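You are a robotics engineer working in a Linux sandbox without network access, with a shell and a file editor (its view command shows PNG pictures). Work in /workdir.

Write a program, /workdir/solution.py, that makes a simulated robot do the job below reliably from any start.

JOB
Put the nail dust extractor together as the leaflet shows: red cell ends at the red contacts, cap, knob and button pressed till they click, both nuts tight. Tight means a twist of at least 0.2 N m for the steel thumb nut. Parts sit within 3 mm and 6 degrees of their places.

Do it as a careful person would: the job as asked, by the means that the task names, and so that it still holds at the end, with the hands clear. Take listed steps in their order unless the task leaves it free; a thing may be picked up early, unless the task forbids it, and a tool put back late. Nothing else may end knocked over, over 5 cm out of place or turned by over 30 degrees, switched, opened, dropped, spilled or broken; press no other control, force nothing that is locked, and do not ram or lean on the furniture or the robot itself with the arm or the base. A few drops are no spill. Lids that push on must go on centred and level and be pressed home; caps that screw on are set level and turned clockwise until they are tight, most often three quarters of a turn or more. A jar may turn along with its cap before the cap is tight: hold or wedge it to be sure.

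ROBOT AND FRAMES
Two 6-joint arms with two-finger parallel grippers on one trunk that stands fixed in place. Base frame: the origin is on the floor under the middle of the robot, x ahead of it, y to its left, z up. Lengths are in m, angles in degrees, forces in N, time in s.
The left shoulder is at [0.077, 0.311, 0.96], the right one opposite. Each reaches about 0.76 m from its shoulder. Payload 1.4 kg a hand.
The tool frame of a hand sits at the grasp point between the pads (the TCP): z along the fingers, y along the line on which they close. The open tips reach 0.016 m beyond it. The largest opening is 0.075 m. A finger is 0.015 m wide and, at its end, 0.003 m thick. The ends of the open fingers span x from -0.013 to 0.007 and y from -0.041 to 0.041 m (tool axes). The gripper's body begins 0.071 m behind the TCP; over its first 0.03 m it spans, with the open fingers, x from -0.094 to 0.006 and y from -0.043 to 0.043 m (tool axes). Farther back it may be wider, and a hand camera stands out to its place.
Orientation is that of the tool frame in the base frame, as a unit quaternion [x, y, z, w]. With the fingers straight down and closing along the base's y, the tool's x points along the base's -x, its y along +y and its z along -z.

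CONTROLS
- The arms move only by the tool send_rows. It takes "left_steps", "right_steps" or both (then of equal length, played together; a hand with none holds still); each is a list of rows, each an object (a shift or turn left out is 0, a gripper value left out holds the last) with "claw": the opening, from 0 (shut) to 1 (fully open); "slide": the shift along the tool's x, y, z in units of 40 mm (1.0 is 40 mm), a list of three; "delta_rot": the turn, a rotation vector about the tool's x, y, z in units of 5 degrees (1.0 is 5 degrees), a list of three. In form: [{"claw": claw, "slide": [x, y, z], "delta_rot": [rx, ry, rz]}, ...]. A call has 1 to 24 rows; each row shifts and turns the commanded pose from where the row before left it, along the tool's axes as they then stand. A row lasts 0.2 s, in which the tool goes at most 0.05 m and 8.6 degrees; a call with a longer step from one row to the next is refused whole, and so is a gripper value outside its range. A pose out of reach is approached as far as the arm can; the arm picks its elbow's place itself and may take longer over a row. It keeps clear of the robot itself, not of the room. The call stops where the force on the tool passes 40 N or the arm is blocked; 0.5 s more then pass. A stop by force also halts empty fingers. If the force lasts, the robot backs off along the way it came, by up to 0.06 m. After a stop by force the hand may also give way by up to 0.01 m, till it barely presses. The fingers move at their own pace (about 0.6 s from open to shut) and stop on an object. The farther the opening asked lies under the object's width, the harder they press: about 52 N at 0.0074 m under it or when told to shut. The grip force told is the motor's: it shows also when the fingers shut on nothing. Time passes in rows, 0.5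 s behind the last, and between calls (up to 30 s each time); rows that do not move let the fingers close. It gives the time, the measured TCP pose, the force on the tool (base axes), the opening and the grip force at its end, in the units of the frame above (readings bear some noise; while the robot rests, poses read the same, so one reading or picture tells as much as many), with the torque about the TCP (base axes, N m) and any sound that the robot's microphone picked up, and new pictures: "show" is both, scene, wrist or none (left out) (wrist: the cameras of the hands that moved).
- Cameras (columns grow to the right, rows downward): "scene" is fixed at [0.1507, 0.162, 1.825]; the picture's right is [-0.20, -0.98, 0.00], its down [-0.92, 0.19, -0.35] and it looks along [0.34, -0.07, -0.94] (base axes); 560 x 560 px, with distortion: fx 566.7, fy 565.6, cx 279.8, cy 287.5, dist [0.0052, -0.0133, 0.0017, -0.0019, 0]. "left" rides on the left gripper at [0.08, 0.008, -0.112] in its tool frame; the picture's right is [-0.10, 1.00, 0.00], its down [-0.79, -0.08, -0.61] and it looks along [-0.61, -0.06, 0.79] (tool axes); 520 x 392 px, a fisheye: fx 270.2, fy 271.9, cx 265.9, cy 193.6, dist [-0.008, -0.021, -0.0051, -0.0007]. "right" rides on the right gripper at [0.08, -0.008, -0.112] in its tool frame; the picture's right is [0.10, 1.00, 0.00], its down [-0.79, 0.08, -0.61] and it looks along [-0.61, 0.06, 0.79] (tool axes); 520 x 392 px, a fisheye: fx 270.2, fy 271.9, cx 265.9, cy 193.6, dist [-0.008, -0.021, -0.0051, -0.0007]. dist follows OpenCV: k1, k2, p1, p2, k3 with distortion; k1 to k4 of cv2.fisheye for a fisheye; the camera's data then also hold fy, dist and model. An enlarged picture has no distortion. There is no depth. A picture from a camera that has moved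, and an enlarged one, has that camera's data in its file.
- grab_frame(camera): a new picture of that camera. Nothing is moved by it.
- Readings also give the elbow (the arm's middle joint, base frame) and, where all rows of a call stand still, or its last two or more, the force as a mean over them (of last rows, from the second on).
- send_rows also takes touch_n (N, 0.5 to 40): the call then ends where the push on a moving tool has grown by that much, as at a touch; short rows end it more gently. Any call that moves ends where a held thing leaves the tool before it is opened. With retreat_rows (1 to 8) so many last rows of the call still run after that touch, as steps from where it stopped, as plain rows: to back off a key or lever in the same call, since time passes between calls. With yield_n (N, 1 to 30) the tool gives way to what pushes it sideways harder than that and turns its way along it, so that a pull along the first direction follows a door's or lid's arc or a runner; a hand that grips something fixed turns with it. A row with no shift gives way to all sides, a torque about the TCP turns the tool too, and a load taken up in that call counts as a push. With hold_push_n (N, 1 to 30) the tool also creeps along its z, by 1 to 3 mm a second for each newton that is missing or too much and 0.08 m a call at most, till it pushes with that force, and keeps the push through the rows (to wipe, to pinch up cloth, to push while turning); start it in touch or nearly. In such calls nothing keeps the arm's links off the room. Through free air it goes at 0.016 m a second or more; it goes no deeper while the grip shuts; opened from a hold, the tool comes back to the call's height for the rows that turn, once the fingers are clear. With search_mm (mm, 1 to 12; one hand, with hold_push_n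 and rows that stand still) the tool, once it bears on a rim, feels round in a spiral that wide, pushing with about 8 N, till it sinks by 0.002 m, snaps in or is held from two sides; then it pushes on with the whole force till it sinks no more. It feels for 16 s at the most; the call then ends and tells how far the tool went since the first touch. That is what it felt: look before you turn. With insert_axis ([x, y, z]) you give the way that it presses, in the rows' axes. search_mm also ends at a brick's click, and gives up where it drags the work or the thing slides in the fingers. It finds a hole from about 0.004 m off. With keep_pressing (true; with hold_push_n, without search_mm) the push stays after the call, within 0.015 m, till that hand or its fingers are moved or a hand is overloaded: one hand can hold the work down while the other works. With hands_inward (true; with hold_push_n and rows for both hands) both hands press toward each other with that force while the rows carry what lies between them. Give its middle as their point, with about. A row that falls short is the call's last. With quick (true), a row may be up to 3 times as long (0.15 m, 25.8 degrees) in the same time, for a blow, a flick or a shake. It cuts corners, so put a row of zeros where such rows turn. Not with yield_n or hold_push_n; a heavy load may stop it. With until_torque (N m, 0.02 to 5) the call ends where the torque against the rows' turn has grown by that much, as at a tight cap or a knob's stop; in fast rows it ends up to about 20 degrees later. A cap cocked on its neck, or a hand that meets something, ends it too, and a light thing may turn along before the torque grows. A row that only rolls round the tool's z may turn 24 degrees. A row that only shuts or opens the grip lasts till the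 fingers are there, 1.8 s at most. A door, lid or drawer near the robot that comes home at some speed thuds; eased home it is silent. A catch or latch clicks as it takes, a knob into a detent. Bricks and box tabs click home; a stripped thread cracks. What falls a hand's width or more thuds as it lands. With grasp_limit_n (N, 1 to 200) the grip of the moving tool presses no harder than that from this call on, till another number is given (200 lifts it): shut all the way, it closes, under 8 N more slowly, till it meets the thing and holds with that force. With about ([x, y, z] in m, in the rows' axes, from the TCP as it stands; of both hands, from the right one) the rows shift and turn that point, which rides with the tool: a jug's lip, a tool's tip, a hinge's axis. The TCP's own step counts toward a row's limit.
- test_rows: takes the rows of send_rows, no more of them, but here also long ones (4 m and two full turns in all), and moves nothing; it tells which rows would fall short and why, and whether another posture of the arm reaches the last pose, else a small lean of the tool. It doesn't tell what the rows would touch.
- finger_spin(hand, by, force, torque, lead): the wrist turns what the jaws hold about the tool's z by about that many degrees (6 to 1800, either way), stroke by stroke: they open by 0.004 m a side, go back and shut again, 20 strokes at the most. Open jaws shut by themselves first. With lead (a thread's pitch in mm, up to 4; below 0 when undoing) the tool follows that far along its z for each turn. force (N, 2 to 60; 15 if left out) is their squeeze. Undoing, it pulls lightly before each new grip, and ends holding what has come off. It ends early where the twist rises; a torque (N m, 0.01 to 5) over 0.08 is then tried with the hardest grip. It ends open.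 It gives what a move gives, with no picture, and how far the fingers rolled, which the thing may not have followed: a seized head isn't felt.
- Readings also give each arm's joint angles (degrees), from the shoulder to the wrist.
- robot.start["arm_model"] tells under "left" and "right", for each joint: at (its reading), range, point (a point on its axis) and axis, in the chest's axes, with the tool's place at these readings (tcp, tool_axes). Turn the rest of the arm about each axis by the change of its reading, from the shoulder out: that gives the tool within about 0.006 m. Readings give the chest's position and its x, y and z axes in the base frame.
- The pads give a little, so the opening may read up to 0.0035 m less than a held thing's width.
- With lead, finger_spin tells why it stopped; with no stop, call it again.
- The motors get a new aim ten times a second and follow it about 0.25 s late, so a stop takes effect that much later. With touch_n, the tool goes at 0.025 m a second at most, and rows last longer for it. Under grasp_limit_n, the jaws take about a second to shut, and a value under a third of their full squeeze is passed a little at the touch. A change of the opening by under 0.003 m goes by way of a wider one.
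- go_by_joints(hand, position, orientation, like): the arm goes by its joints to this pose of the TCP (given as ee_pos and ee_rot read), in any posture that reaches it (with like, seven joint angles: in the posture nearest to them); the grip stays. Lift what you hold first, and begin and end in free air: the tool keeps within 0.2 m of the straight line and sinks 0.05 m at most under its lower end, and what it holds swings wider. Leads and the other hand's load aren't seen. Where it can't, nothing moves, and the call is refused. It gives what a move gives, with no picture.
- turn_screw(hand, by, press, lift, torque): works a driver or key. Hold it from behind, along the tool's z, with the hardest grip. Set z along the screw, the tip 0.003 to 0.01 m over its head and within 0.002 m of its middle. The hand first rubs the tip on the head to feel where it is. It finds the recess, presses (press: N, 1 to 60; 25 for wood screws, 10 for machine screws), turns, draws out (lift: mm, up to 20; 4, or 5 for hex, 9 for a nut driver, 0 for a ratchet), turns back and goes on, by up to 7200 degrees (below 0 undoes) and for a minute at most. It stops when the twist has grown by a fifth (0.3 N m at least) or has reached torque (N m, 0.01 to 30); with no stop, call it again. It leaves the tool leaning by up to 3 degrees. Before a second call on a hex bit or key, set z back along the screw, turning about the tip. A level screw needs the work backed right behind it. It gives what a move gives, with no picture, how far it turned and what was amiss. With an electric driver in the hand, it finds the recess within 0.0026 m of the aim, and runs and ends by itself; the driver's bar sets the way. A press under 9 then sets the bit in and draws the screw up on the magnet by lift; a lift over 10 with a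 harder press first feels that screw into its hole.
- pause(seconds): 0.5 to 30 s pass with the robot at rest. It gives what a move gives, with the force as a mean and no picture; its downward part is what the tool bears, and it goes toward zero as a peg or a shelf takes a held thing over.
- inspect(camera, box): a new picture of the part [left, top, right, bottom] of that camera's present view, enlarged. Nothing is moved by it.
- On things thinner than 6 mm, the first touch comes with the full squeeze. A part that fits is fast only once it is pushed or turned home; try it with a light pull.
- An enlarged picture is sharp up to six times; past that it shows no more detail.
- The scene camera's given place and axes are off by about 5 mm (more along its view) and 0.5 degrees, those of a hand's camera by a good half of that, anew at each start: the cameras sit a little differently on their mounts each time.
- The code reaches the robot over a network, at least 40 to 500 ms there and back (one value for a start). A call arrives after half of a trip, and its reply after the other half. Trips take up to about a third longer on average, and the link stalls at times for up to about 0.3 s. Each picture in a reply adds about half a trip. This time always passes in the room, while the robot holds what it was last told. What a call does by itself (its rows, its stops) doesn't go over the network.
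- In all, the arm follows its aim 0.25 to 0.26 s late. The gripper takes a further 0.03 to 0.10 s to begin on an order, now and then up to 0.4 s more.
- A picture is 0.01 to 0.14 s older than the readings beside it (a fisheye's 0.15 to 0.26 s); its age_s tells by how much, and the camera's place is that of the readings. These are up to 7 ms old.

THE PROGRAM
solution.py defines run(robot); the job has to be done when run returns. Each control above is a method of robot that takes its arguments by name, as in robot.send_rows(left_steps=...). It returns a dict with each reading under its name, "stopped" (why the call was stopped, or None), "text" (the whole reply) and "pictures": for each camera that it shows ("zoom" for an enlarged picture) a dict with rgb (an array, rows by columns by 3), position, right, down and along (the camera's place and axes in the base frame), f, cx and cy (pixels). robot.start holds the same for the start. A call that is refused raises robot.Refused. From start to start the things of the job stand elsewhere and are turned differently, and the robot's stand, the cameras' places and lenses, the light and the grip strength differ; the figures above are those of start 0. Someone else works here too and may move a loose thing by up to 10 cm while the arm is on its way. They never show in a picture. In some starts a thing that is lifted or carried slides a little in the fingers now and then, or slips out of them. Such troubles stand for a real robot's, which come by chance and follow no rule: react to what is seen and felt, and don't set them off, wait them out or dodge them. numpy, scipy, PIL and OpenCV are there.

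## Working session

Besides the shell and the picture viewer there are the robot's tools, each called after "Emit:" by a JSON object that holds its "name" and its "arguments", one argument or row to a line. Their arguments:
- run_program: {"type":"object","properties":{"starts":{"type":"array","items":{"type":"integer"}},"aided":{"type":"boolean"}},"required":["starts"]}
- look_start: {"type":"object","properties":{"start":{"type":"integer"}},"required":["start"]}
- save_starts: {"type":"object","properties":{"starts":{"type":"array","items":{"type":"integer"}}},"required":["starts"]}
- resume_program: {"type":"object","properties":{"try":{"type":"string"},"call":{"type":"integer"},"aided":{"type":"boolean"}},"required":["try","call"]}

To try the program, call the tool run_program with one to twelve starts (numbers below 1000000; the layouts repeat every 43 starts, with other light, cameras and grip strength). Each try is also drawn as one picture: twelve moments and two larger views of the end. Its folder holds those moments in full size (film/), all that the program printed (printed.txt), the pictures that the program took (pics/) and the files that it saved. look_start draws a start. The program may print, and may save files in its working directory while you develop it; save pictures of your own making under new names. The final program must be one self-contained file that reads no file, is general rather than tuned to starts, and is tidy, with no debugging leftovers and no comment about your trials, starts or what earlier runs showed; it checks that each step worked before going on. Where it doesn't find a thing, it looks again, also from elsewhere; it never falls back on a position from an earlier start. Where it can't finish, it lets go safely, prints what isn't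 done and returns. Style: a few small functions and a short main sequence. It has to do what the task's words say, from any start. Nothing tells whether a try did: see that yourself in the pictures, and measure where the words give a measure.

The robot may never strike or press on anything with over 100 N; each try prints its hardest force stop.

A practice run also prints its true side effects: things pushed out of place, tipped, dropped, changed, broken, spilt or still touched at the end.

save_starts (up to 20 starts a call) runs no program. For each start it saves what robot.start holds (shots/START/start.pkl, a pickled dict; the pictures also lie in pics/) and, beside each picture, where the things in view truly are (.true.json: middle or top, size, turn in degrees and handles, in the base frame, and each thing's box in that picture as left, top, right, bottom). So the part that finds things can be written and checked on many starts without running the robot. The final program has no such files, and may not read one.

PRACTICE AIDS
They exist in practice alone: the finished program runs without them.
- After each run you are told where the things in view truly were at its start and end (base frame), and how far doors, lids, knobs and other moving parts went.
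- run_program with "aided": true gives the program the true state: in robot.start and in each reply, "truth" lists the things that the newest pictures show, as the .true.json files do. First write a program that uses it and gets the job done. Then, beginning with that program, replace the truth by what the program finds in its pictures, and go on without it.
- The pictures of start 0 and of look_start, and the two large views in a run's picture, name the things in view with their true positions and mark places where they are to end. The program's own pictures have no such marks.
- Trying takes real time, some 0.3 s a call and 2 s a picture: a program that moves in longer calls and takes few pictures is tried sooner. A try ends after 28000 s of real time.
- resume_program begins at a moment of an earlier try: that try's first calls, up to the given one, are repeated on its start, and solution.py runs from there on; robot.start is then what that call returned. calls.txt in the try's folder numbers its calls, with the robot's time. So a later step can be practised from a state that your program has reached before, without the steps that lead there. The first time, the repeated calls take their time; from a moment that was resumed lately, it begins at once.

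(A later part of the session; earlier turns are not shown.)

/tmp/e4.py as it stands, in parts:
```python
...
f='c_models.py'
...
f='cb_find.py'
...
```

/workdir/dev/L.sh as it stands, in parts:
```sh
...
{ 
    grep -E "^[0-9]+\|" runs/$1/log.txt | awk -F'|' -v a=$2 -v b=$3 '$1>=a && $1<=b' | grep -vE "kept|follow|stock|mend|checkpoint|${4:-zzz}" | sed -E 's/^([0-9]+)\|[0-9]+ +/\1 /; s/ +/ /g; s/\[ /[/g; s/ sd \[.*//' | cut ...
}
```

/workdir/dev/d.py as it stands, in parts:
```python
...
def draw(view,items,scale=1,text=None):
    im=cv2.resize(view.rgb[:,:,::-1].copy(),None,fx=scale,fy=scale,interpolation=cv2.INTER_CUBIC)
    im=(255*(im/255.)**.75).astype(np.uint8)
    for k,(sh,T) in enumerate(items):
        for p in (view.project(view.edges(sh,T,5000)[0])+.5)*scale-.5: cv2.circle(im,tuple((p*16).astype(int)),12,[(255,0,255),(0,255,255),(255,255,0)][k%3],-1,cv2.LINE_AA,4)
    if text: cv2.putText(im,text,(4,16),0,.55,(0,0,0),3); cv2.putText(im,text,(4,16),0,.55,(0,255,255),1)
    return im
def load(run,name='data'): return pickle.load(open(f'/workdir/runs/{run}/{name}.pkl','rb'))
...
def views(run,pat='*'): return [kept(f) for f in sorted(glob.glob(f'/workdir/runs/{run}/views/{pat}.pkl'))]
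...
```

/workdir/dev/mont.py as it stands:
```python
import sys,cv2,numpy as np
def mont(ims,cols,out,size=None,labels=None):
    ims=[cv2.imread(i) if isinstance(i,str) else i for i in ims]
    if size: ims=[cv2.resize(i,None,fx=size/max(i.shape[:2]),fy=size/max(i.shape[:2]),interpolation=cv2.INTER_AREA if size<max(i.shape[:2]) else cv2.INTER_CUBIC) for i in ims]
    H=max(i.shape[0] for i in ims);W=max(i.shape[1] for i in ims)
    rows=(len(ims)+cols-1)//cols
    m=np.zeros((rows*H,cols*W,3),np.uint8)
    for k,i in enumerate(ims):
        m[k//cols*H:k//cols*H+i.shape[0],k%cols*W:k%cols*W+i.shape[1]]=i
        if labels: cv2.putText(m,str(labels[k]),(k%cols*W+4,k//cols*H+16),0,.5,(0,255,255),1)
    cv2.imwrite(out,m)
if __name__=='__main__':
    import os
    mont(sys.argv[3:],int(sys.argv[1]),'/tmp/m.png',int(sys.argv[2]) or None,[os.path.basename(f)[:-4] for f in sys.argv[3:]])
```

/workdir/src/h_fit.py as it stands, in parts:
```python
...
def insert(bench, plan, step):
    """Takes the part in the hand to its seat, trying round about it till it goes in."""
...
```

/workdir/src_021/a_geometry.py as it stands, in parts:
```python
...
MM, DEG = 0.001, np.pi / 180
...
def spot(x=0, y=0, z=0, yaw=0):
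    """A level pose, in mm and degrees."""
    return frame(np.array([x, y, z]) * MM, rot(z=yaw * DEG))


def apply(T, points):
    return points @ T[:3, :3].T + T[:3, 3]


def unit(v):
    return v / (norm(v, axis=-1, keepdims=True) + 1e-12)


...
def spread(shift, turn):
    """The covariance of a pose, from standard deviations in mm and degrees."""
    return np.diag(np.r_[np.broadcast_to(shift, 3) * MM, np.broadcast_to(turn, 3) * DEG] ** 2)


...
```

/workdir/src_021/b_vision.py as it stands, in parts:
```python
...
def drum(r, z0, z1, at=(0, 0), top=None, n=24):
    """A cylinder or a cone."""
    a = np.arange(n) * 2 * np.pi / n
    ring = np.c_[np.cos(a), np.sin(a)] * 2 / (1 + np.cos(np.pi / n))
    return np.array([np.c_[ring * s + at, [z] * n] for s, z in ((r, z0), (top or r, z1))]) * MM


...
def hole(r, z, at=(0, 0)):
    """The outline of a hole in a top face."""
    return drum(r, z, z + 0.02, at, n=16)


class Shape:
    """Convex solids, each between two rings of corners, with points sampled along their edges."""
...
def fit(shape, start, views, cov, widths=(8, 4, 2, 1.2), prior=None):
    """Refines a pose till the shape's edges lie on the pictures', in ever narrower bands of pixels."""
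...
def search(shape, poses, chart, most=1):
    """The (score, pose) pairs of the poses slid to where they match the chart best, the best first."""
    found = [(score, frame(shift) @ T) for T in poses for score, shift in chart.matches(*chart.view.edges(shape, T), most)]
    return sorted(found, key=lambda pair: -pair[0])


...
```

View /tmp/m.png

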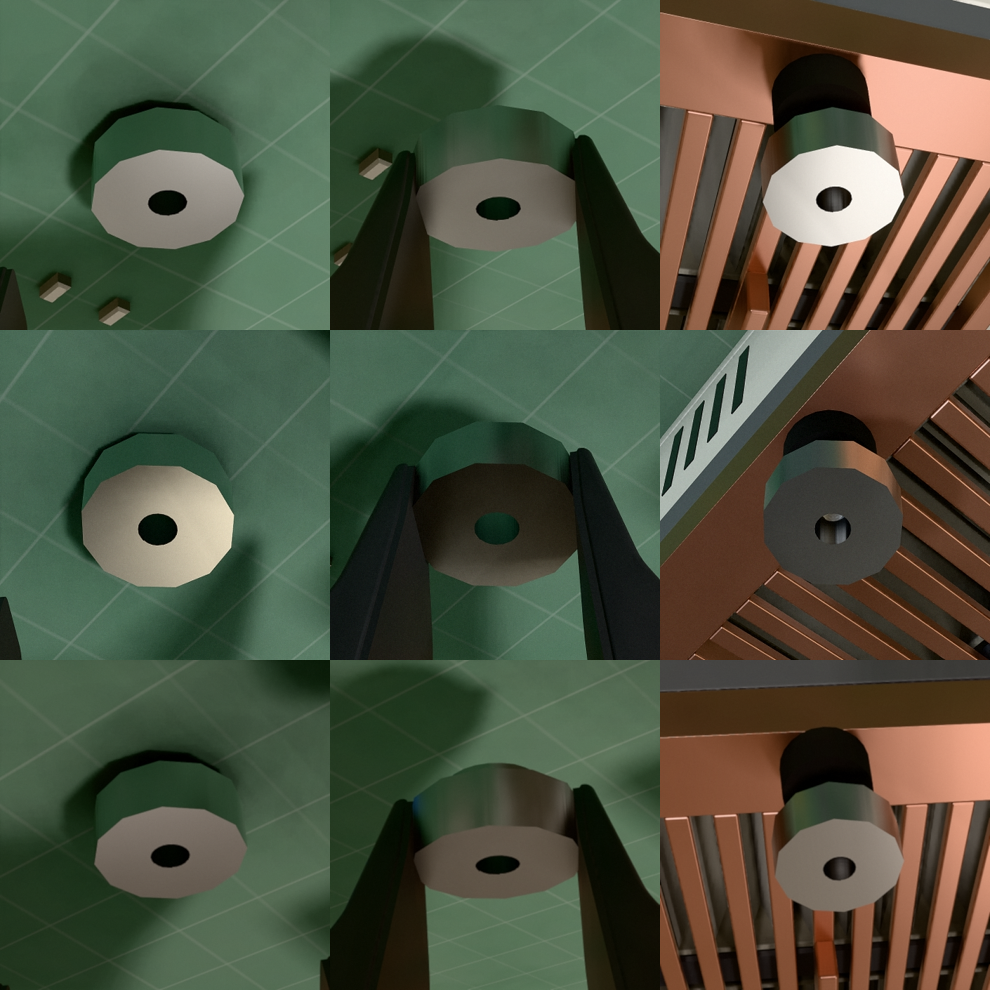

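```bash
cd /workdir/dev; export OPENBLAS_NUM_THREADS=1; sed -n 1,237p ../src/b_vision.py
```

```text
# ---------------------------------------------------------------- shapes

def box(x, y, z0, z1, at=(0, 0), top=None):
    """A block with half sides x, y (top: those of its upper face)."""
    signs = np.array([[1, 1], [-1, 1], [-1, -1], [1, -1]])
    return np.array([np.c_[signs * half + at, [z] * 4] for half, z in (((x, y), z0), (top or (x, y), z1))]) * MM


def drum(r, z0, z1, at=(0, 0), top=None, n=24):
    """A cylinder or a cone."""
    a = np.arange(n) * 2 * np.pi / n
    ring = np.c_[np.cos(a), np.sin(a)] * 2 / (1 + np.cos(np.pi / n))
    return np.array([np.c_[ring * s + at, [z] * n] for s, z in ((r, z0), (top or r, z1))]) * MM


def rim(x, y, inner_x, inner_y, z0, z1, at=(0, 0)):
    """Four walls round a rectangular opening."""
    return [wall for s in (1, -1) for wall in (
        box(x, (y - inner_y) / 2, z0, z1, (at[0], at[1] + s * (y + inner_y) / 2)),
        box((x - inner_x) / 2, y, z0, z1, (at[0] + s * (x + inner_x) / 2, at[1])))]


def hole(r, z, at=(0, 0)):
    """The outline of a hole in a top face."""
    return drum(r, z, z + 0.02, at, n=16)


class Shape:
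    """Convex solids, each between two rings of corners, with points sampled along their edges."""

    def __init__(self, solids, spacing=2 * MM):
        self.solids, self.first, ends, faces, planes = solids, [], [], [], []
        for low, high in solids:
            middle, nxt = (low + high).mean(0) / 2, np.roll(np.arange(len(low)), -1)
            anchors = np.vstack([low, low[0], high[0]])
            caps = [np.cross(ring[1] - ring[0], ring[2] - ring[1]) for ring in (low, high)]
            normals = unit(np.vstack([np.cross(high[nxt] - low, high - low[nxt]), *caps]) / MM ** 2)
            normals *= np.sign(np.sum(normals * (anchors - middle), 1))[:, None]
            sides, flat = normals[:-2], np.ones_like(low)
            self.first.append(sum(map(len, planes)))
            planes.append(np.c_[normals, np.sum(normals * anchors, 1)])
            ends += [np.stack(e, 1) for e in ((low, low[nxt]), (high, high[nxt]), (low[nxt], high[nxt]))]
            faces += [np.stack(f, 1) for f in ((sides, flat * normals[-2]), (sides, flat * normals[-1]), (sides, sides[nxt]))]
        self.planes, ends, faces = np.vstack(planes).astype(np.float32), np.vstack(ends), np.vstack(faces)
        run = ends[:, 1] - ends[:, 0]
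        length = norm(run, axis=1)
        count = np.where(length > 0.3 * MM, np.maximum(1, np.round(length / spacing)), 0).astype(int)
        edge = np.repeat(np.arange(len(run)), count)
        share = np.concatenate([(np.arange(n) + 0.5) / n for n in count if n])
        self.points, self.ways, self.faces = ends[edge, 0] + run[edge] * share[:, None], unit(run[edge]), faces[edge]
        self.sharp = np.sum(self.faces[:, 0] * self.faces[:, 1], 1) < 0.8
        self.hull = cv2.convexHull((self.points[:, :2] / MM).astype(np.float32))
        self.radius, self.height = norm(self.points[:, :2], axis=1).max(), self.points[:, 2].max()

    def heights(self, points):
        return points.astype(np.float32) @ self.planes[:, :3].T - self.planes[:, 3]

    def gap(self, points):
        """About how near the points come to the shape; below 0 where one is inside."""
        return np.maximum.reduceat(self.heights(points), self.first, axis=1).min()

    def hides(self, eye, points, grow=-0.1 * MM):
        """Which of the points lie behind a solid, seen from the eye."""
        rate = (eye - points).astype(np.float32) @ self.planes[:, :3].T + 1e-12
        t = (grow - self.heights(points)) / rate
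        enter = np.maximum.reduceat(np.where(rate < 0, t, 0), self.first, axis=1)
        leave = np.minimum.reduceat(np.where(rate > 0, t, 1), self.first, axis=1)
        return np.any(np.maximum(enter, 0) < np.minimum(leave, 1), axis=1)

    def outline(self, eye):
        """Indices of the edge points that face the eye."""
        front = np.einsum("nkj,nj->nk", self.faces, unit(eye - self.points)) > 0
        return np.flatnonzero((front[:, 0] != front[:, 1]) | (front.all(1) & self.sharp))


class Wire:
    """Lines that are in sight from wherever they are seen."""

    def __init__(self, lines):
        pieces = [pair for line in lines for pair in zip(line, line[1:])]
        self.points = np.vstack([np.linspace(a, b, 14)[1:-1] for a, b in pieces])
        self.ways = np.repeat([unit(b - a) for a, b in pieces], 12, axis=0)

    def hides(self, eye, points):
        return np.zeros(len(points), bool)

    def outline(self, eye):
        return np.arange(len(self.points))


# ---------------------------------------------------------------- pictures

def camera_pose(picture):
    u, _, v = np.linalg.svd(np.array([picture["right"], picture["down"], picture["along"]]).T)
    return frame(picture["position"], u @ v)


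def sample(image, uv):
    return cv2.remap(image, uv.astype(np.float32), None, cv2.INTER_LINEAR, borderMode=cv2.BORDER_REPLICATE)


class View:
    """A picture without distortion, its camera's pose, and the (shape, pose) pairs in its way."""

    def __init__(self, picture, pose, blockers=(), white=5.25):
        self.rgb, self.f, self.centre = picture["rgb"], picture["f"], np.array([picture["cx"], picture["cy"]])
        self.pose, self.eye, self.blockers, self.white = pose, pose[:3, 3], list(blockers), white

    @cached_property
    def smooth(self):
        return cv2.GaussianBlur(self.rgb.astype(np.float32) + 25, (0, 0), 1.0)

    def tones(self, points):
        return np.log(sample(self.smooth, self.project(points)[None])[0])

    def project(self, points):
        c = apply(inv(self.pose), points)
        return c[..., :2] / np.maximum(c[..., 2:], 1e-3) * self.f + self.centre

    def covers(self, points):
        uv = self.project(points)
        return np.all((uv > 3) & (uv < np.array(self.rgb.shape[1::-1]) - 4), -1)

    def blocked(self, points):
        hidden = np.zeros(len(points), bool)
        for shape, T in self.blockers:
            hidden |= shape.hides(apply(inv(T), self.eye), apply(inv(T), points), 0.7 * MM)
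        return hidden

    def edges(self, shape, T, most=1400):
        """The shape's visible edge points, and the ways that the edges run there."""
        eye = apply(inv(T), self.eye)
        i = shape.outline(eye)
        i = i[self.covers(apply(T, shape.points[i]))]
        i = i[::len(i) // most + 1]
        i = i[~shape.hides(eye, shape.points[i])]
        i = i[~self.blocked(apply(T, shape.points[i]))]
        return apply(T, shape.points[i]), shape.ways[i] @ T[:3, :3].T

    def peaks(self, uv, normal, span):
        """Offsets and strengths of the picture's edges along each normal."""
        s = np.arange(-span - 2, span + 3, dtype=np.float32)
        line, along = uv[:, None] + s[:, None] * normal[:, None], normal[:, None, ::-1] * [2, -2]
        a, b, c = (sample(self.smooth, line + k * along) for k in (-1, 0, 1))
        mean = (a + b + c) / 3
        slope, light = (mean[:, 2:] - mean[:, :-2]) / 2, mean[:, 2:-2]
        left, mid, right, across = (norm(d / light, axis=2) for d in (slope[:, :-2], slope[:, 1:-1], slope[:, 2:], (a - c)[:, 2:-2] / 4))
        clean = np.maximum(mid - 1.5 * across - 0.006, 0) * ((mid > left) & (mid >= right))
        shift = np.clip(0.5 * (right - left) / (2 * mid - left - right + 1e-9), -0.5, 0.5)
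        return s[2:-2] + shift, clean / (clean + 0.03)

    def compare(self, shape, T, span):
        """For each visible edge point: its pixels per shift and turn, and the edges found near it."""
        points, ways = self.edges(shape, T)
        if len(points) < 12:
            return None
        uv, c = self.project(points), apply(inv(self.pose), points)
        normal = unit(self.project(points + MM * ways) - uv)[:, ::-1] * [1, -1]
        rate = np.c_[normal, -np.sum(normal * c[:, :2], 1) / c[:, 2]] * (self.f / c[:, 2:]) @ self.pose[:3, :3].T
        return np.c_[rate, np.cross(points - T[:3, 3], rate)], *self.peaks(uv, normal, span)


@dataclass
class Fit:
    pose: np.ndarray
    support: float  # the share of the outline that the picture bears out
    cov: np.ndarray


def fit(shape, start, views, cov, widths=(8, 4, 2, 1.2), prior=None):
    """Refines a pose till the shape's edges lie on the pictures', in ever narrower bands of pixels."""
    T, prior, firm = start, start if prior is None else prior, inv(cov)
    for width in widths:
        found = [c for c in (view.compare(shape, T, int(2.5 * width + 3)) for view in views) if c]
        if not found:
            return Fit(start, 0.0, cov)
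        J, places, strengths = map(np.concatenate, zip(*found))
        step = np.zeros(6)
        for _ in range(6):
            votes = strengths * np.exp(-0.5 * ((places - (J @ step)[:, None]) / width) ** 2)
            total = votes.sum(1) + 1e-9
            trust = total / (total + 0.25)
            weight = trust / (width ** 2 * max(2, len(J) / 120))
            info = (J.T * weight) @ J + firm
            step = np.linalg.solve(info, J.T @ (weight * (votes * places).sum(1) / total) - firm @ offset(T, prior))
        T = moved(T, step)
    return Fit(T, trust.mean(), inv(info))


class Chart:
    """A picture laid out on a plane, as edge vectors of twice their normal's angle."""

    def __init__(self, view, plane, radius, cell):
        self.view, self.plane, self.cell, self.half = view, plane, cell, int(radius / cell)
        s = np.arange(-self.half, self.half + 1) * cell
        points = apply(plane, np.stack([*np.meshgrid(s, s), np.zeros((len(s), len(s)))], -1))
        blur = max(0.5, 0.5 * cell * view.f / norm(plane[:3, 3] - view.eye))
        tone = np.log(sample(cv2.GaussianBlur(view.rgb.astype(np.float32), (0, 0), blur), view.project(points)) + 25)
        gx, gy = (cv2.Sobel(tone, -1, *k, scale=1 / 8) for k in ((1, 0), (0, 1)))
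        edges = np.dstack([np.sum(gx * gx - gy * gy, 2), np.sum(2 * gx * gy, 2)])
        edges *= view.covers(points)[..., None] / (norm(edges, axis=2, keepdims=True) + 0.05 ** 2)
        self.edges = cv2.GaussianBlur(edges, (0, 0), 0.8)

    def flatten(self, points):
        eye, points = apply(inv(self.plane), self.view.eye), apply(inv(self.plane), points)
        return (eye + (points - eye) * eye[2] / (eye[2] - points[:, 2:]))[:, :2] / self.cell

    def matches(self, points, ways, most=1):
        """The best (score, shift) pairs for an outline that may slide over the plane."""
        flat = self.flatten(points)
        x, y = unit(self.flatten(points + MM * ways) - flat).T
        half = int(np.abs(flat).max(initial=0)) + 1
        if len(points) < 12 or half >= self.half:
            return []
        stencil = np.zeros((2 * half + 1, 2 * half + 1, 2), np.float32)
        np.add.at(stencil, tuple(np.round(flat).astype(int).T[::-1] + half), np.c_[y * y - x * x, -2 * x * y] / len(flat))
        scores = cv2.matchTemplate(self.edges, stencil, cv2.TM_CCORR)
        v, u = np.nonzero(scores == cv2.dilate(scores, np.ones((9, 9))))
        return [(scores[v[i], u[i]], self.plane[:3, :2] @ (np.array([u[i], v[i]]) + half - self.half) * self.cell)
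                for i in np.argsort(-scores[v, u])[:most]]


def search(shape, poses, chart, most=1):
    """The (score, pose) pairs of the poses slid to where they match the chart best, the best first."""
    found = [(score, frame(shift) @ T) for T in poses for score, shift in chart.matches(*chart.view.edges(shape, T), most)]
    return sorted(found, key=lambda pair: -pair[0])


def refit(shape, guess, view, centre, size, reach, cov, rolls=(0,)):
    """Fits a pose after finding where within reach, across the line of sight, the shape shows."""
    axis = unit(view.eye - centre)
    across = unit(np.cross(view.pose[:3, 1], axis))
    plane = frame(centre, np.array([across, np.cross(axis, across), axis]).T)
    poses = [plane @ spot(yaw=roll) @ inv(plane) @ guess for roll in rolls]
    found = search(shape, poses, Chart(view, plane, size + reach, size / 70))
    fits = [fit(shape, T, [view], cov, prior=guess) for _, T in found[:2]]
    return max(fits, key=lambda f: f.support, default=Fit(guess, 0.0, cov))
```

```bash
cd /workdir/dev; export OPENBLAS_NUM_THREADS=1; python - <<'E'
from d import *
ims=[]
for r in ('021_start12','021_start15','021_start0','021_start16','021_start18','021_start2'):
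    vs=views(r,'*study_hold_nut')
    if not vs: continue
    for k in (vs[0],vs[1]):
        T=k['items'][0][1]; e=apply(inv(T),k['view'].eye)
        ims.append(draw(k['view'],k['items'],1,r[9:]+' el %.0f'%(np.degrees(np.arctan2(e[2],norm(e[:2]))))))
mont(ims[:12],4,'/tmp/m.png',380)
E
```

```text
(no output)
```

View /tmp/m.png

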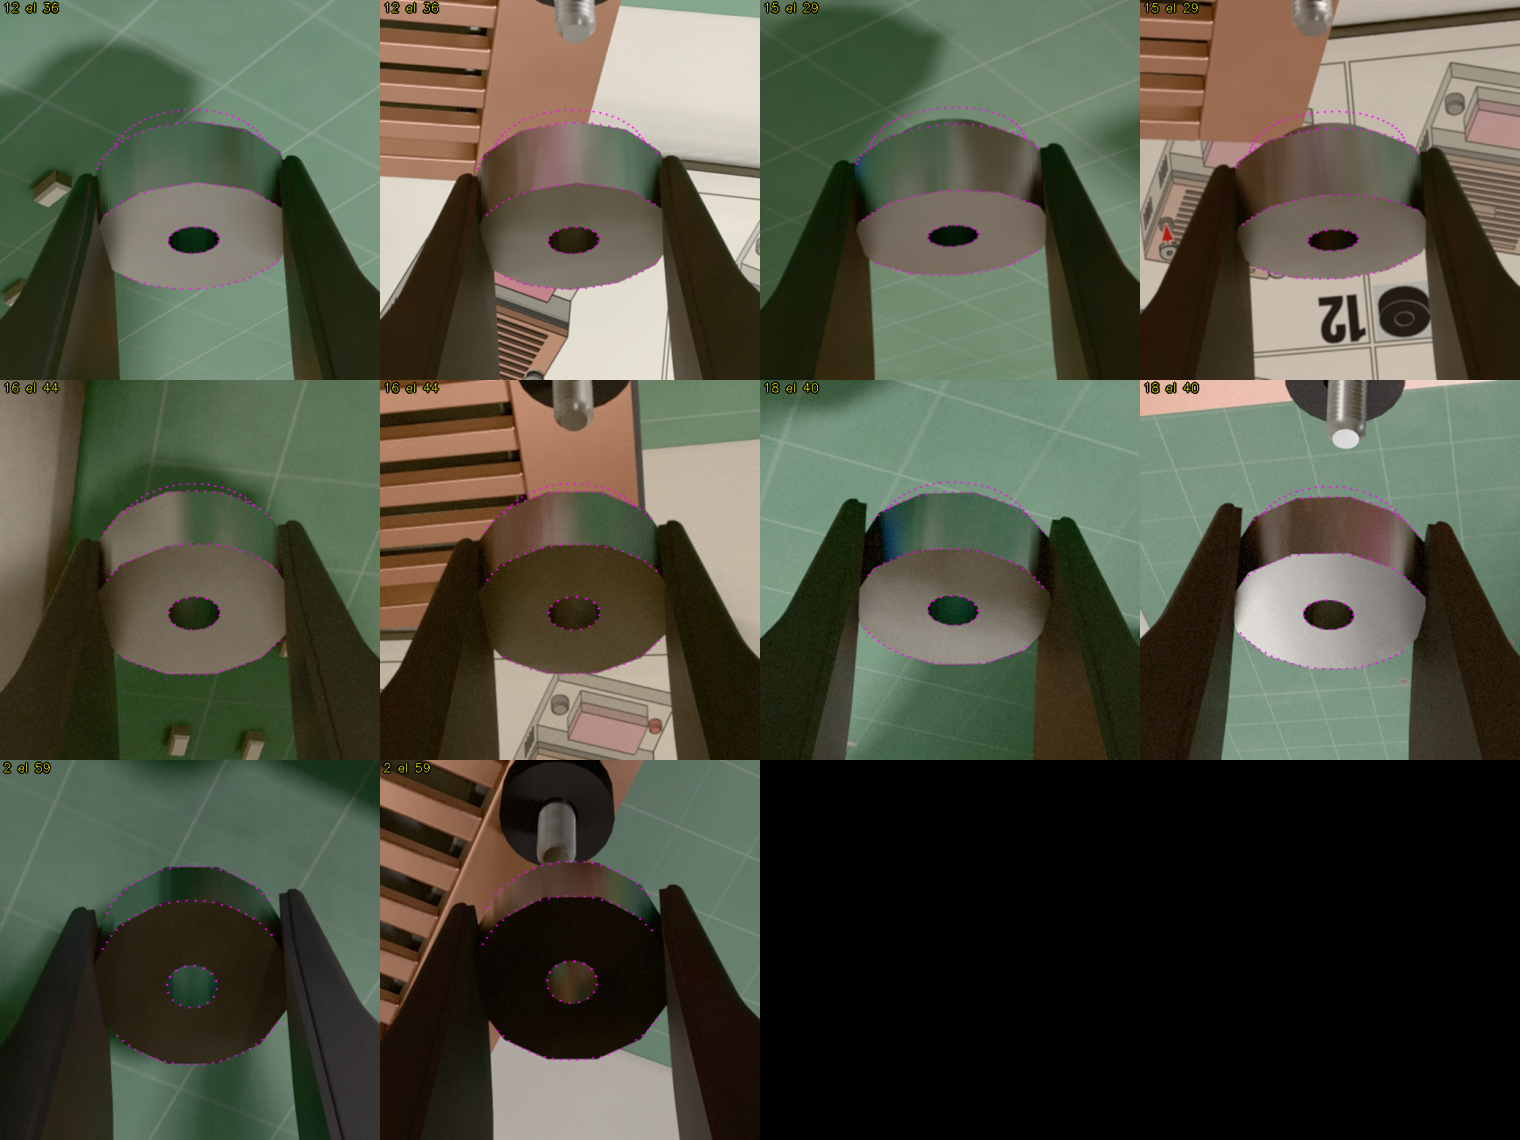

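```bash
cd /workdir/dev; export OPENBLAS_NUM_THREADS=1; python - <<'E'
from d import *
t=json.load(open(glob.glob('/workdir/shots/14/pics/*scene*.true.json')[0]))
for x in (t if isinstance(t,list) else t.get('things',t)):
    if 'nut' in x['name'] or 'washer' in x['name']: print(x)
def poly(R,z0,z1,n=12): return drum(R*(1+np.cos(np.pi/n))/2,z0,z1,n=n)
S12=Shape([drum(7,0,4),poly(13,4,13),hole(3.3,13)],MM)
SR={r:Shape([drum(7,0,4),drum(r,4,13),hole(3.3,13)],MM) for r in (12.6,12.7,12.8)}
for r in ('021_start12','021_start15','021_start14','021_start16','021_start18','021_start2'):
    for k in views(r,'*study_hold_nut')[:3]:
        T=k['items'][0][1]; v=k['view']; cov=spread(2,3)
        a=max((fit(S12,T@spot(yaw=y),[v],spread(2,[3,3,8]),prior=k['prior']@spot(yaw=y)) for y in (0,8,15,22)),key=lambda f:f.support)
        d=lambda X: norm(apply(X,np.array([0,0,.0085]))-v.eye)/MM
        sight=unit((T[:3,3]-v.eye)*[1,1,0])
        out=[(d(f.pose)-d(a.pose),f.support,(f.pose-a.pose)[:3,3]@sight/MM) for f in [fit(s,T,[v],cov,prior=k['prior']) for s in SR.values()]]
        print(r[9:],'d %.1f'%d(a.pose),'sup %.2f'%a.support,'old %.2f along %.2f'%(d(T)-d(a.pose),(T-a.pose)[:3,3]@sight/MM),np.array(out).round(2).tolist())
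E
grep -h "closed" ../runs/021_start*/log.txt | grep " 25.5" | awk '{print $3}' | tr '\n' ' '
```

```text
{'name': 'rubber washer', 'centre': [0.259, -0.02, 0.744], 'size': [0.019, 0.019, 0.008], 'yaw': -114.0, 'tilt': 0, 'foot_top_z': [0.74, 0.748], 'box': [361, 290, 371, 301]}
{'name': 'rubber washer', 'centre': [0.318, -0.075, 0.75], 'size': [0.019, 0.019, 0.008], 'yaw': -31.0, 'tilt': 0, 'foot_top_z': [0.746, 0.754], 'box': [361, 251, 371, 262]}
{'name': 'steel thumb nut', 'centre': [0.409, -0.067, 0.752], 'size': [0.026, 0.026, 0.013], 'yaw': 21.0, 'tilt': 0, 'foot_top_z': [0.746, 0.759], 'box': [325, 220, 339, 233]}
12 d 147.5 sup 0.72 old 2.10 along 1.84 [[-0.61, 0.65, -0.49], [0.09, 0.65, 0.09], [0.65, 0.65, 0.53]]
12 d 147.7 sup 0.74 old 1.82 along 1.58 [[-0.6, 0.67, -0.48], [-0.12, 0.66, -0.1], [0.37, 0.67, 0.28]]
12 d 147.5 sup 0.76 old 2.01 along 1.76 [[-0.56, 0.68, -0.45], [0.03, 0.68, 0.03], [0.64, 0.69, 0.53]]
15 d 147.4 sup 0.68 old 2.22 along 2.07 [[-1.27, 0.66, -1.15], [-0.82, 0.65, -0.77], [-0.29, 0.64, -0.31]]
15 d 147.7 sup 0.65 old 1.82 along 1.69 [[-1.42, 0.64, -1.29], [-0.85, 0.64, -0.8], [0.31, 0.61, 0.26]]
15 d 147.5 sup 0.65 old 1.65 along 1.53 [[-1.6, 0.63, -1.48], [-0.92, 0.62, -0.87], [0.45, 0.59, 0.39]]
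14 d 144.2 sup 0.76 old 2.34 along 1.78 [[-0.52, 0.65, -0.32], [0.22, 0.65, 0.17], [0.98, 0.65, 0.67]]
14 d 144.6 sup 0.72 old 2.43 along 1.84 [[-0.68, 0.64, -0.43], [0.09, 0.64, 0.07], [0.91, 0.64, 0.62]]
14 d 144.4 sup 0.73 old 2.35 along 1.76 [[-0.56, 0.64, -0.34], [0.2, 0.64, 0.15], [1.0, 0.64, 0.66]]
16 d 146.7 sup 0.74 old 1.90 along 1.52 [[-0.5, 0.68, -0.33], [0.25, 0.68, 0.21], [0.98, 0.67, 0.75]]
16 d 147.0 sup 0.74 old 1.85 along 1.48 [[-0.4, 0.66, -0.24], [0.31, 0.66, 0.27], [1.07, 0.66, 0.82]]
16 d 146.7 sup 0.72 old 1.93 along 1.55 [[-0.58, 0.63, -0.39], [0.16, 0.64, 0.14], [0.84, 0.64, 0.64]]
18 d 149.8 sup 0.77 old 1.73 along 1.45 [[-0.8, 0.71, -0.61], [-0.08, 0.72, -0.05], [0.62, 0.72, 0.49]]
18 d 149.8 sup 0.76 old 1.83 along 1.51 [[-0.77, 0.7, -0.59], [-0.05, 0.71, -0.03], [0.66, 0.71, 0.51]]
18 d 149.8 sup 0.74 old 1.74 along 1.45 [[-0.76, 0.66, -0.58], [0.0, 0.67, 0.01], [0.71, 0.67, 0.56]]
2 d 150.4 sup 0.75 old 1.35 along 0.77 [[-0.86, 0.66, -0.42], [0.04, 0.66, 0.03], [0.86, 0.66, 0.44]]
2 d 150.5 sup 0.71 old 1.37 along 0.83 [[-0.74, 0.62, -0.34], [0.16, 0.62, 0.13], [1.04, 0.62, 0.59]]
2 d 150.2 sup 0.75 old 1.35 along 0.82 [[-0.66, 0.65, -0.34], [0.24, 0.65, 0.14], [1.03, 0.65, 0.56]]
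22.90 24.40 23.10 23.20 24.10 24.40 23.20 23.20 24.50 24.40 24.40 23.30 24.30 
```

```bash
cd /workdir/dev; export OPENBLAS_NUM_THREADS=1; python - <<'E'
from d import *
ims=[]
for name in ('washer','cap','knob','button'):
  for r in ('021_start12','021_start15','021_start16','021_start18'):
    vs=views(r,'*study_hold_'+name)
    if not vs: continue
    k=vs[1]
    T=k['items'][0][1]; e=apply(inv(T),k['view'].eye)
    ims.append(draw(k['view'],k['items'],1,r[9:]+' el %.0f'%(np.degrees(np.arctan2(e[2],norm(e[:2])))))[70:450,70:450])
mont(ims[:16],4,'/tmp/m.png',380)
E
```

```text
(no output)
```

View /tmp/m.png

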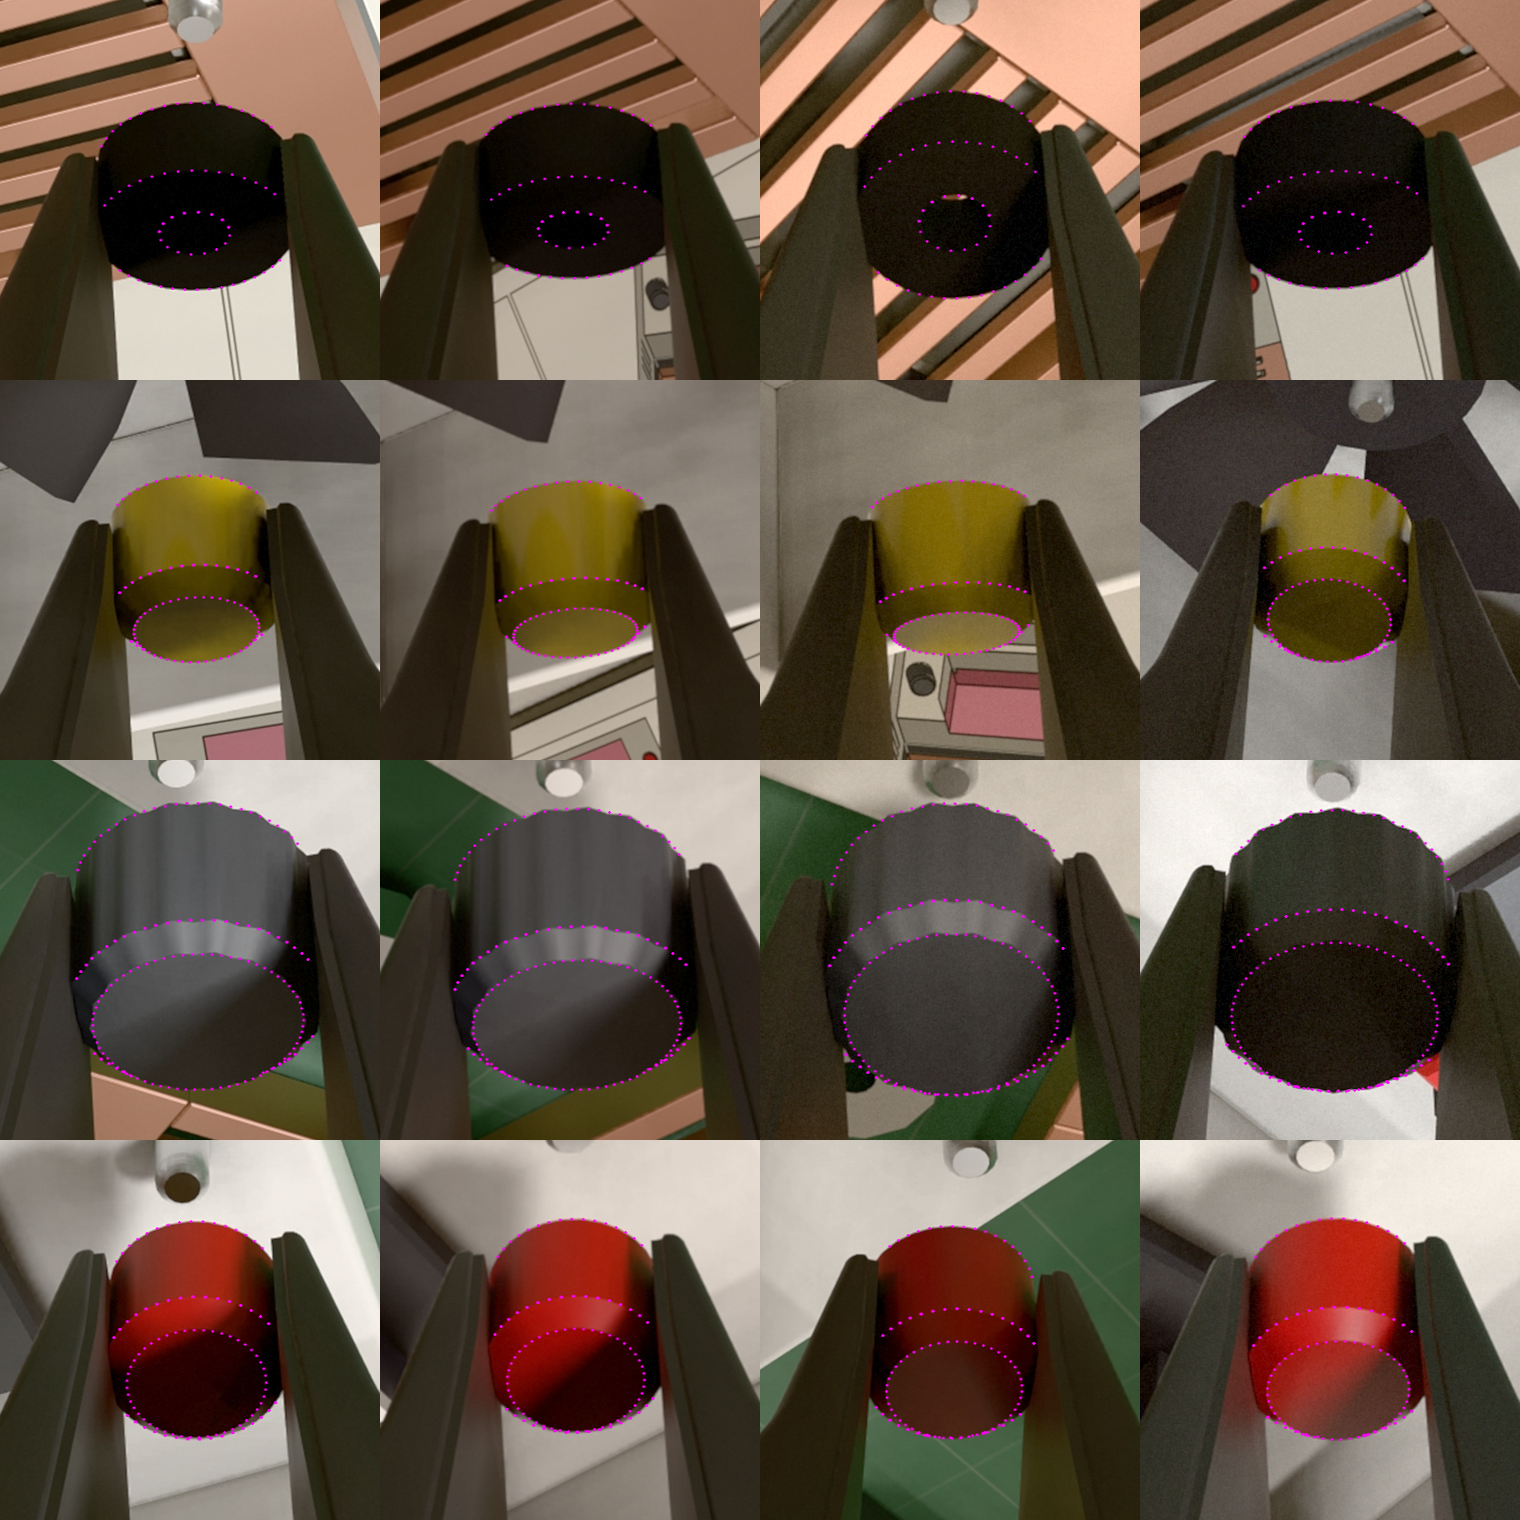

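```bash
cd /workdir/dev; export OPENBLAS_NUM_THREADS=1; python - <<'E'
import re,glob,collections
out=collections.defaultdict(list)
for f in sorted(glob.glob('/workdir/runs/021_start*/log.txt')):
    kind=None;n=0
    for l in open(f):
        m=re.search(r'\|\d+ plan (\S+( rest)?) (left|right) seat',l)
        if m: kind=m[1]; out[kind].append([f.split('start')[1].split('/')[0],0])
        if 'kept' in l and 'missed' in l and kind: out[kind][-1][1]+=1
for k,v in out.items(): print(k,len(v),' '.join('%s:%d'%tuple(x) for x in v if x[1]))
E
python - <<'E'
import sys; sys.path.insert(0,'/workdir/dev')
from d import *
def poly(R,z0,z1,n=12): return drum(R*(1+np.cos(np.pi/n))/2,z0,z1,n=n)
for r in ('021_start12','021_start15','021_start16','021_start18','021_start14'):
    for k in views(r,'*study_hold_washer')[1:2]:
        T=k['items'][0][1]; v=k['view']; d=lambda X: norm(apply(X,np.array([0,0,.004]))-v.eye)/MM
        o=[]
        for n in (12,16,20,24,48):
            S=Shape([poly(9.5,0,8,n),hole(3.4,8)],MM*.5)
            a=max((fit(S,T@spot(yaw=y),[v],spread(2,[3,3,8]),(8,4,2,1.2,.7),prior=k['prior']@spot(yaw=y)) for y in np.arange(4)*90/n),key=lambda f:f.support)
            o.append((n,round(a.support,3),round(d(a.pose)-d(T),1)))
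        print(r,o, 'prior %.1f'%(d(k['prior'])-d(T)))
E
```

```text
motor 18 19:1
fan 13 
cap 12 
cell 25 
knob 18 15:1
button 32 
wrist rest 16 18:2 4:1
frame 13 
filter 32 
grille 18 0:8 18:1 19:5 19:8 19:6 19:6 19:7 2:2
washer 29 15:2 16:1 18:1 2:2 4:2 4:2
nut 40 12:1 12:2 14:2 14:2 15:2 16:1 18:2 18:1 2:2 4:2
021_start12 [(12, np.float64(0.444), np.float64(-1.5)), (16, np.float64(0.472), np.float64(-0.7)), (20, np.float64(0.488), np.float64(-0.3)), (24, np.float64(0.5), np.float64(-0.1)), (48, np.float64(0.472), np.float64(0.3))] prior 0.8
021_start15 [(12, np.float64(0.585), np.float64(-1.7)), (16, np.float64(0.618), np.float64(-0.8)), (20, np.float64(0.63), np.float64(-0.5)), (24, np.float64(0.635), np.float64(-0.3)), (48, np.float64(0.634), np.float64(-0.0))] prior 1.0
021_start16 [(12, np.float64(0.492), np.float64(-2.7)), (16, np.float64(0.535), np.float64(-1.2)), (20, np.float64(0.562), np.float64(-0.7)), (24, np.float64(0.569), np.float64(-0.4)), (48, np.float64(0.567), np.float64(0.1))] prior 0.5
021_start18 [(12, np.float64(0.455), np.float64(-2.0)), (16, np.float64(0.487), np.float64(-0.9)), (20, np.float64(0.507), np.float64(-0.5)), (24, np.float64(0.509), np.float64(-0.3)), (48, np.float64(0.491), np.float64(0.1))] prior 0.7
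021_start14 [(12, np.float64(0.366), np.float64(-2.8)), (16, np.float64(0.404), np.float64(-1.6)), (20, np.float64(0.43), np.float64(-1.2)), (24, np.float64(0.443), np.float64(-0.9)), (48, np.float64(0.407), np.float64(-0.5))] prior 0.7
```

```bash
cd /workdir/dev; export OPENBLAS_NUM_THREADS=1; cat > pk.py <<'E'
from d import *
import re
for name in sys.argv[2:]:
  print(name)
  for f in sorted(glob.glob(f'/workdir/runs/{sys.argv[1]}_start*/log.txt')):
    kind=None; ats=[]; res=[]; sight=None
    def flush(ok):
        global ats
        if ats and kind==name and sight is not None:
            a,b=ats[0],ats[-1]; ac=np.cross([0,0,1],sight)
            res.append('%s(%.1f,%.1f>%.1f,%.1f z%.0f)'%('OK' if ok else 'x',a[:3]@sight,a[:3]@ac,b[:3]@sight,b[:3]@ac,b[2]))
        ats=[]
    for l in open(f):
        m=re.search(r'\|\d+ plan (\S+( rest)?) (left|right) (\w+)',l)
        if m: flush(True); kind=m[1]
        m=re.search(r'kept (views/\d+_seat)$',l)
        if m and kind==name:
            P=pickle.load(open(f[:-7]+m[1]+'.pkl','rb')); sight=unit((P['items'][1][1][:3,3]-P['pose'][:3,3])*[1,1,0])
        m=re.search(r'\| *\d+ +at \[(.*)\]',l)
        if m: ats.append(np.array(m[1].split(),float))
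        if 'kept' in l and 'missed' in l: flush(False)
    flush(True)
    print(f.split('start')[1].split('/')[0],' '.join(res))
E
python pk.py 021 washer "wrist rest" knob | cut -c1-330
```

```text
washer
0 
10 
12 OK(0.5,-1.0>0.0,-0.2 z1) OK(-0.3,0.7>-0.4,-0.1 z0)
14 OK(-0.6,0.1>-0.5,0.8 z0) OK(-0.3,0.0>0.8,0.2 z-0)
15 x(-0.2,0.9>2.5,0.9 z27) x(2.5,0.9>-0.4,1.6 z21) OK(-0.4,1.6>0.9,-1.1 z-0) OK(-1.4,-0.0>-0.5,-1.2 z-0)
16 x(-0.7,0.2>-2.0,-0.7 z19) OK(-2.0,-0.7>0.4,-0.2 z-2) OK(-0.0,-0.2>0.7,0.6 z-1)
17 
18 x(-0.3,0.3>-0.2,0.3 z4) OK(-0.2,0.3>-0.1,-0.1 z0) OK(-0.5,-0.5>-0.6,0.5 z-2)
19 
2 x(-0.4,-0.5>-0.4,0.3 z20) x(-0.4,0.3>0.3,0.3 z20) OK(0.3,0.3>1.5,-0.2 z-1) OK(-0.5,-0.1>-0.1,-0.2 z1)
4 x(-0.2,-0.6>-0.3,-0.2 z21) x(-0.3,-0.2>-1.8,-1.6 z21) OK(-1.8,-1.6>-0.3,-0.1 z4) OK(-0.4,0.7>-0.7,-0.3 z-0) x(-0.5,-0.0>-0.5,-0.0 z20) x(-0.5,-0.0>-0.2,0.6 z20) OK(-0.2,0.6>0.5,-0.4 z-1)
5 OK(-0.4,0.3>-0.4,-0.4 z-1)
wrist rest
0 OK(0.5,0.7>0.7,0.0 z-1)
10 
12 OK(1.3,1.8>0.4,0.8 z0)
14 OK(-0.4,0.4>0.4,0.9 z-0)
15 OK(1.5,-0.0>1.8,0.3 z1)
16 OK(-0.6,0.7>0.8,1.0 z-1)
17 
18 x(-1.7,1.1>0.1,1.8 z4) x(0.1,1.8>1.7,-3.0 z12) OK(1.7,-3.0>0.5,0.1 z-0)
19 OK(-0.8,-0.1>-0.4,-0.0 z1)
2 OK(0.2,2.3>0.9,2.4 z0)
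4 x(3.4,-3.4>3.2,-3.0 z13) OK(3.2,-3.0>-0.0,0.6 z-0)
5 OK(-1.3,1.3>-0.5,0.2 z-1)
knob
0 OK(-0.1,-0.5>0.0,-0.6 z-0)
10 OK(-0.3,-1.6>-0.4,0.2 z-0)
12 OK(-0.5,0.3>-0.1,-0.7 z-1)
14 OK(-0.8,-0.1>-0.4,-0.2 z0)
15 x(-1.8,-0.2>-1.6,-0.9 z9) OK(-1.6,-0.9>-0.5,-0.2 z-0)
16 OK(-0.6,-0.3>-0.1,-1.2 z-0)
17 
18 OK(-1.4,-0.8>-0.3,-0.4 z0)
19 OK(-0.6,-0.0>-0.3,-0.1 z1)
2 OK(-0.4,0.6>-0.1,0.1 z-0)
4 OK(-0.5,0.2>0.1,0.3 z0)
5 OK(-0.3,-0.6>-0.2,0.1 z-0)
```

```bash
cd /workdir; for r in 12 14 15 16 18 2 4; do echo "== $r"; awk '/plan nut .* seat/{p=1} /===== tighten/{p=0} p' runs/021_start$r/log.txt | grep -E " at |twist|plan nut|push" | sed -E 's/^([0-9]+)\|[0-9]+ +/\1 /; s/ +/ /g; s/\[ /[/g' | awk '/ at /{gsub(/[\[\]]/,""); printf "z%.1f ",$5} /push/{printf "p%s ",$3} /twist/{printf "TW%s/%s,%s | ",$3,$4,$5} /plan/{printf "\n  "}'; echo; done
```

```text
== 12

  z12.7 p6 z12.9 p12 z11.9 z11.9 TW75/11,False | z5.2 z5.2 z5.4 z5.4 z5.4 p5 z5.2 TW75/1,False | z5.3 
  
  z12.8 p6 z12.7 p12 z12.2 z12.2 TW60/9,False | z14.9 z14.9 z12.4 p6 z11.9 p12 z12.0 z12.0 TW60/1,False | z12.7 z12.7 z5.8 z5.8 z5.8 p5 z4.8 TW60/0,False | z5.6 
== 14

  z11.8 p6 z11.7 p12 z11.6 z11.6 TW135/20,False | z12.3 z12.3 z12.3 p6 z12.2 p12 z12.1 z12.1 TW135/2,False | z12.2 z12.2 z8.4 z8.4 z8.4 p5 z5.0 TW135/0,False | z5.2 
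  z12.4 p6 z12.2 p12 z12.0 z12.0 TW75/11,False | z12.2 z12.2 z12.8 p6 z12.6 p12 z12.8 z12.8 TW75/0,False | z12.6 z12.6 z9.9 z9.9 z9.9 p5 z5.3 TW75/0,False | z5.5 
== 15

  
  z13.3 p6 z13.2 p12 z12.8 z12.8 TW90/13,False | z13.1 z13.1 z13.0 p6 z12.9 p12 z12.4 z12.4 TW90/1,False | z12.8 z12.8 z5.3 z5.3 z5.3 p5 z5.0 TW90/0,False | z5.4 
  z13.3 p6 z13.3 p12 z5.5 p5 z5.5 TW60/9,False | z3.3 
== 16

  z12.1 p6 z12.3 p12 z12.0 z12.0 TW135/20,False | z4.5 
  
  z12.0 p6 z12.0 p12 z12.0 z12.0 TW150/22,False | z11.9 z11.9 z10.7 p6 z3.1 z3.1 p5 z3.2 TW150/0,False | z3.3 
== 18

  
  z11.5 p6 z11.7 p12 z12.3 z12.3 TW105/16,False | z11.5 z11.5 z12.5 p6 z12.4 p12 z12.4 z12.4 TW105/2,False | z12.3 z12.3 z5.2 z5.2 z5.2 p5 z5.1 TW105/0,False | z4.9 
  
  z12.3 p6 z12.3 p12 z12.2 z12.2 TW120/18,False | z12.3 z12.3 z7.9 z7.9 z7.9 p5 z5.4 TW120/1,False | z5.4 
== 2

  
  z11.4 p6 z4.4 z4.4 p5 z4.5 TW165/24,False | z4.6 
  z12.0 p6 z11.7 p12 z11.6 z11.6 TW120/18,False | z3.3 z3.3 z5.0 z5.0 z5.0 p5 z4.8 TW120/1,False | z4.5 z4.5 
== 4

  
  z11.7 p6 z11.8 p12 z11.3 z11.3 TW150/22,False | z11.8 z11.8 z11.6 p6 z11.9 p12 z11.9 z11.9 TW150/0,False | z11.8 z11.8 z11.4 p6 z4.5 z4.5 p5 z4.5 TW150/0,False | z4.8 
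  
  
  
  
  
  
  
  
  
  
  
  
  
  
  
  
  
  
  
  
```

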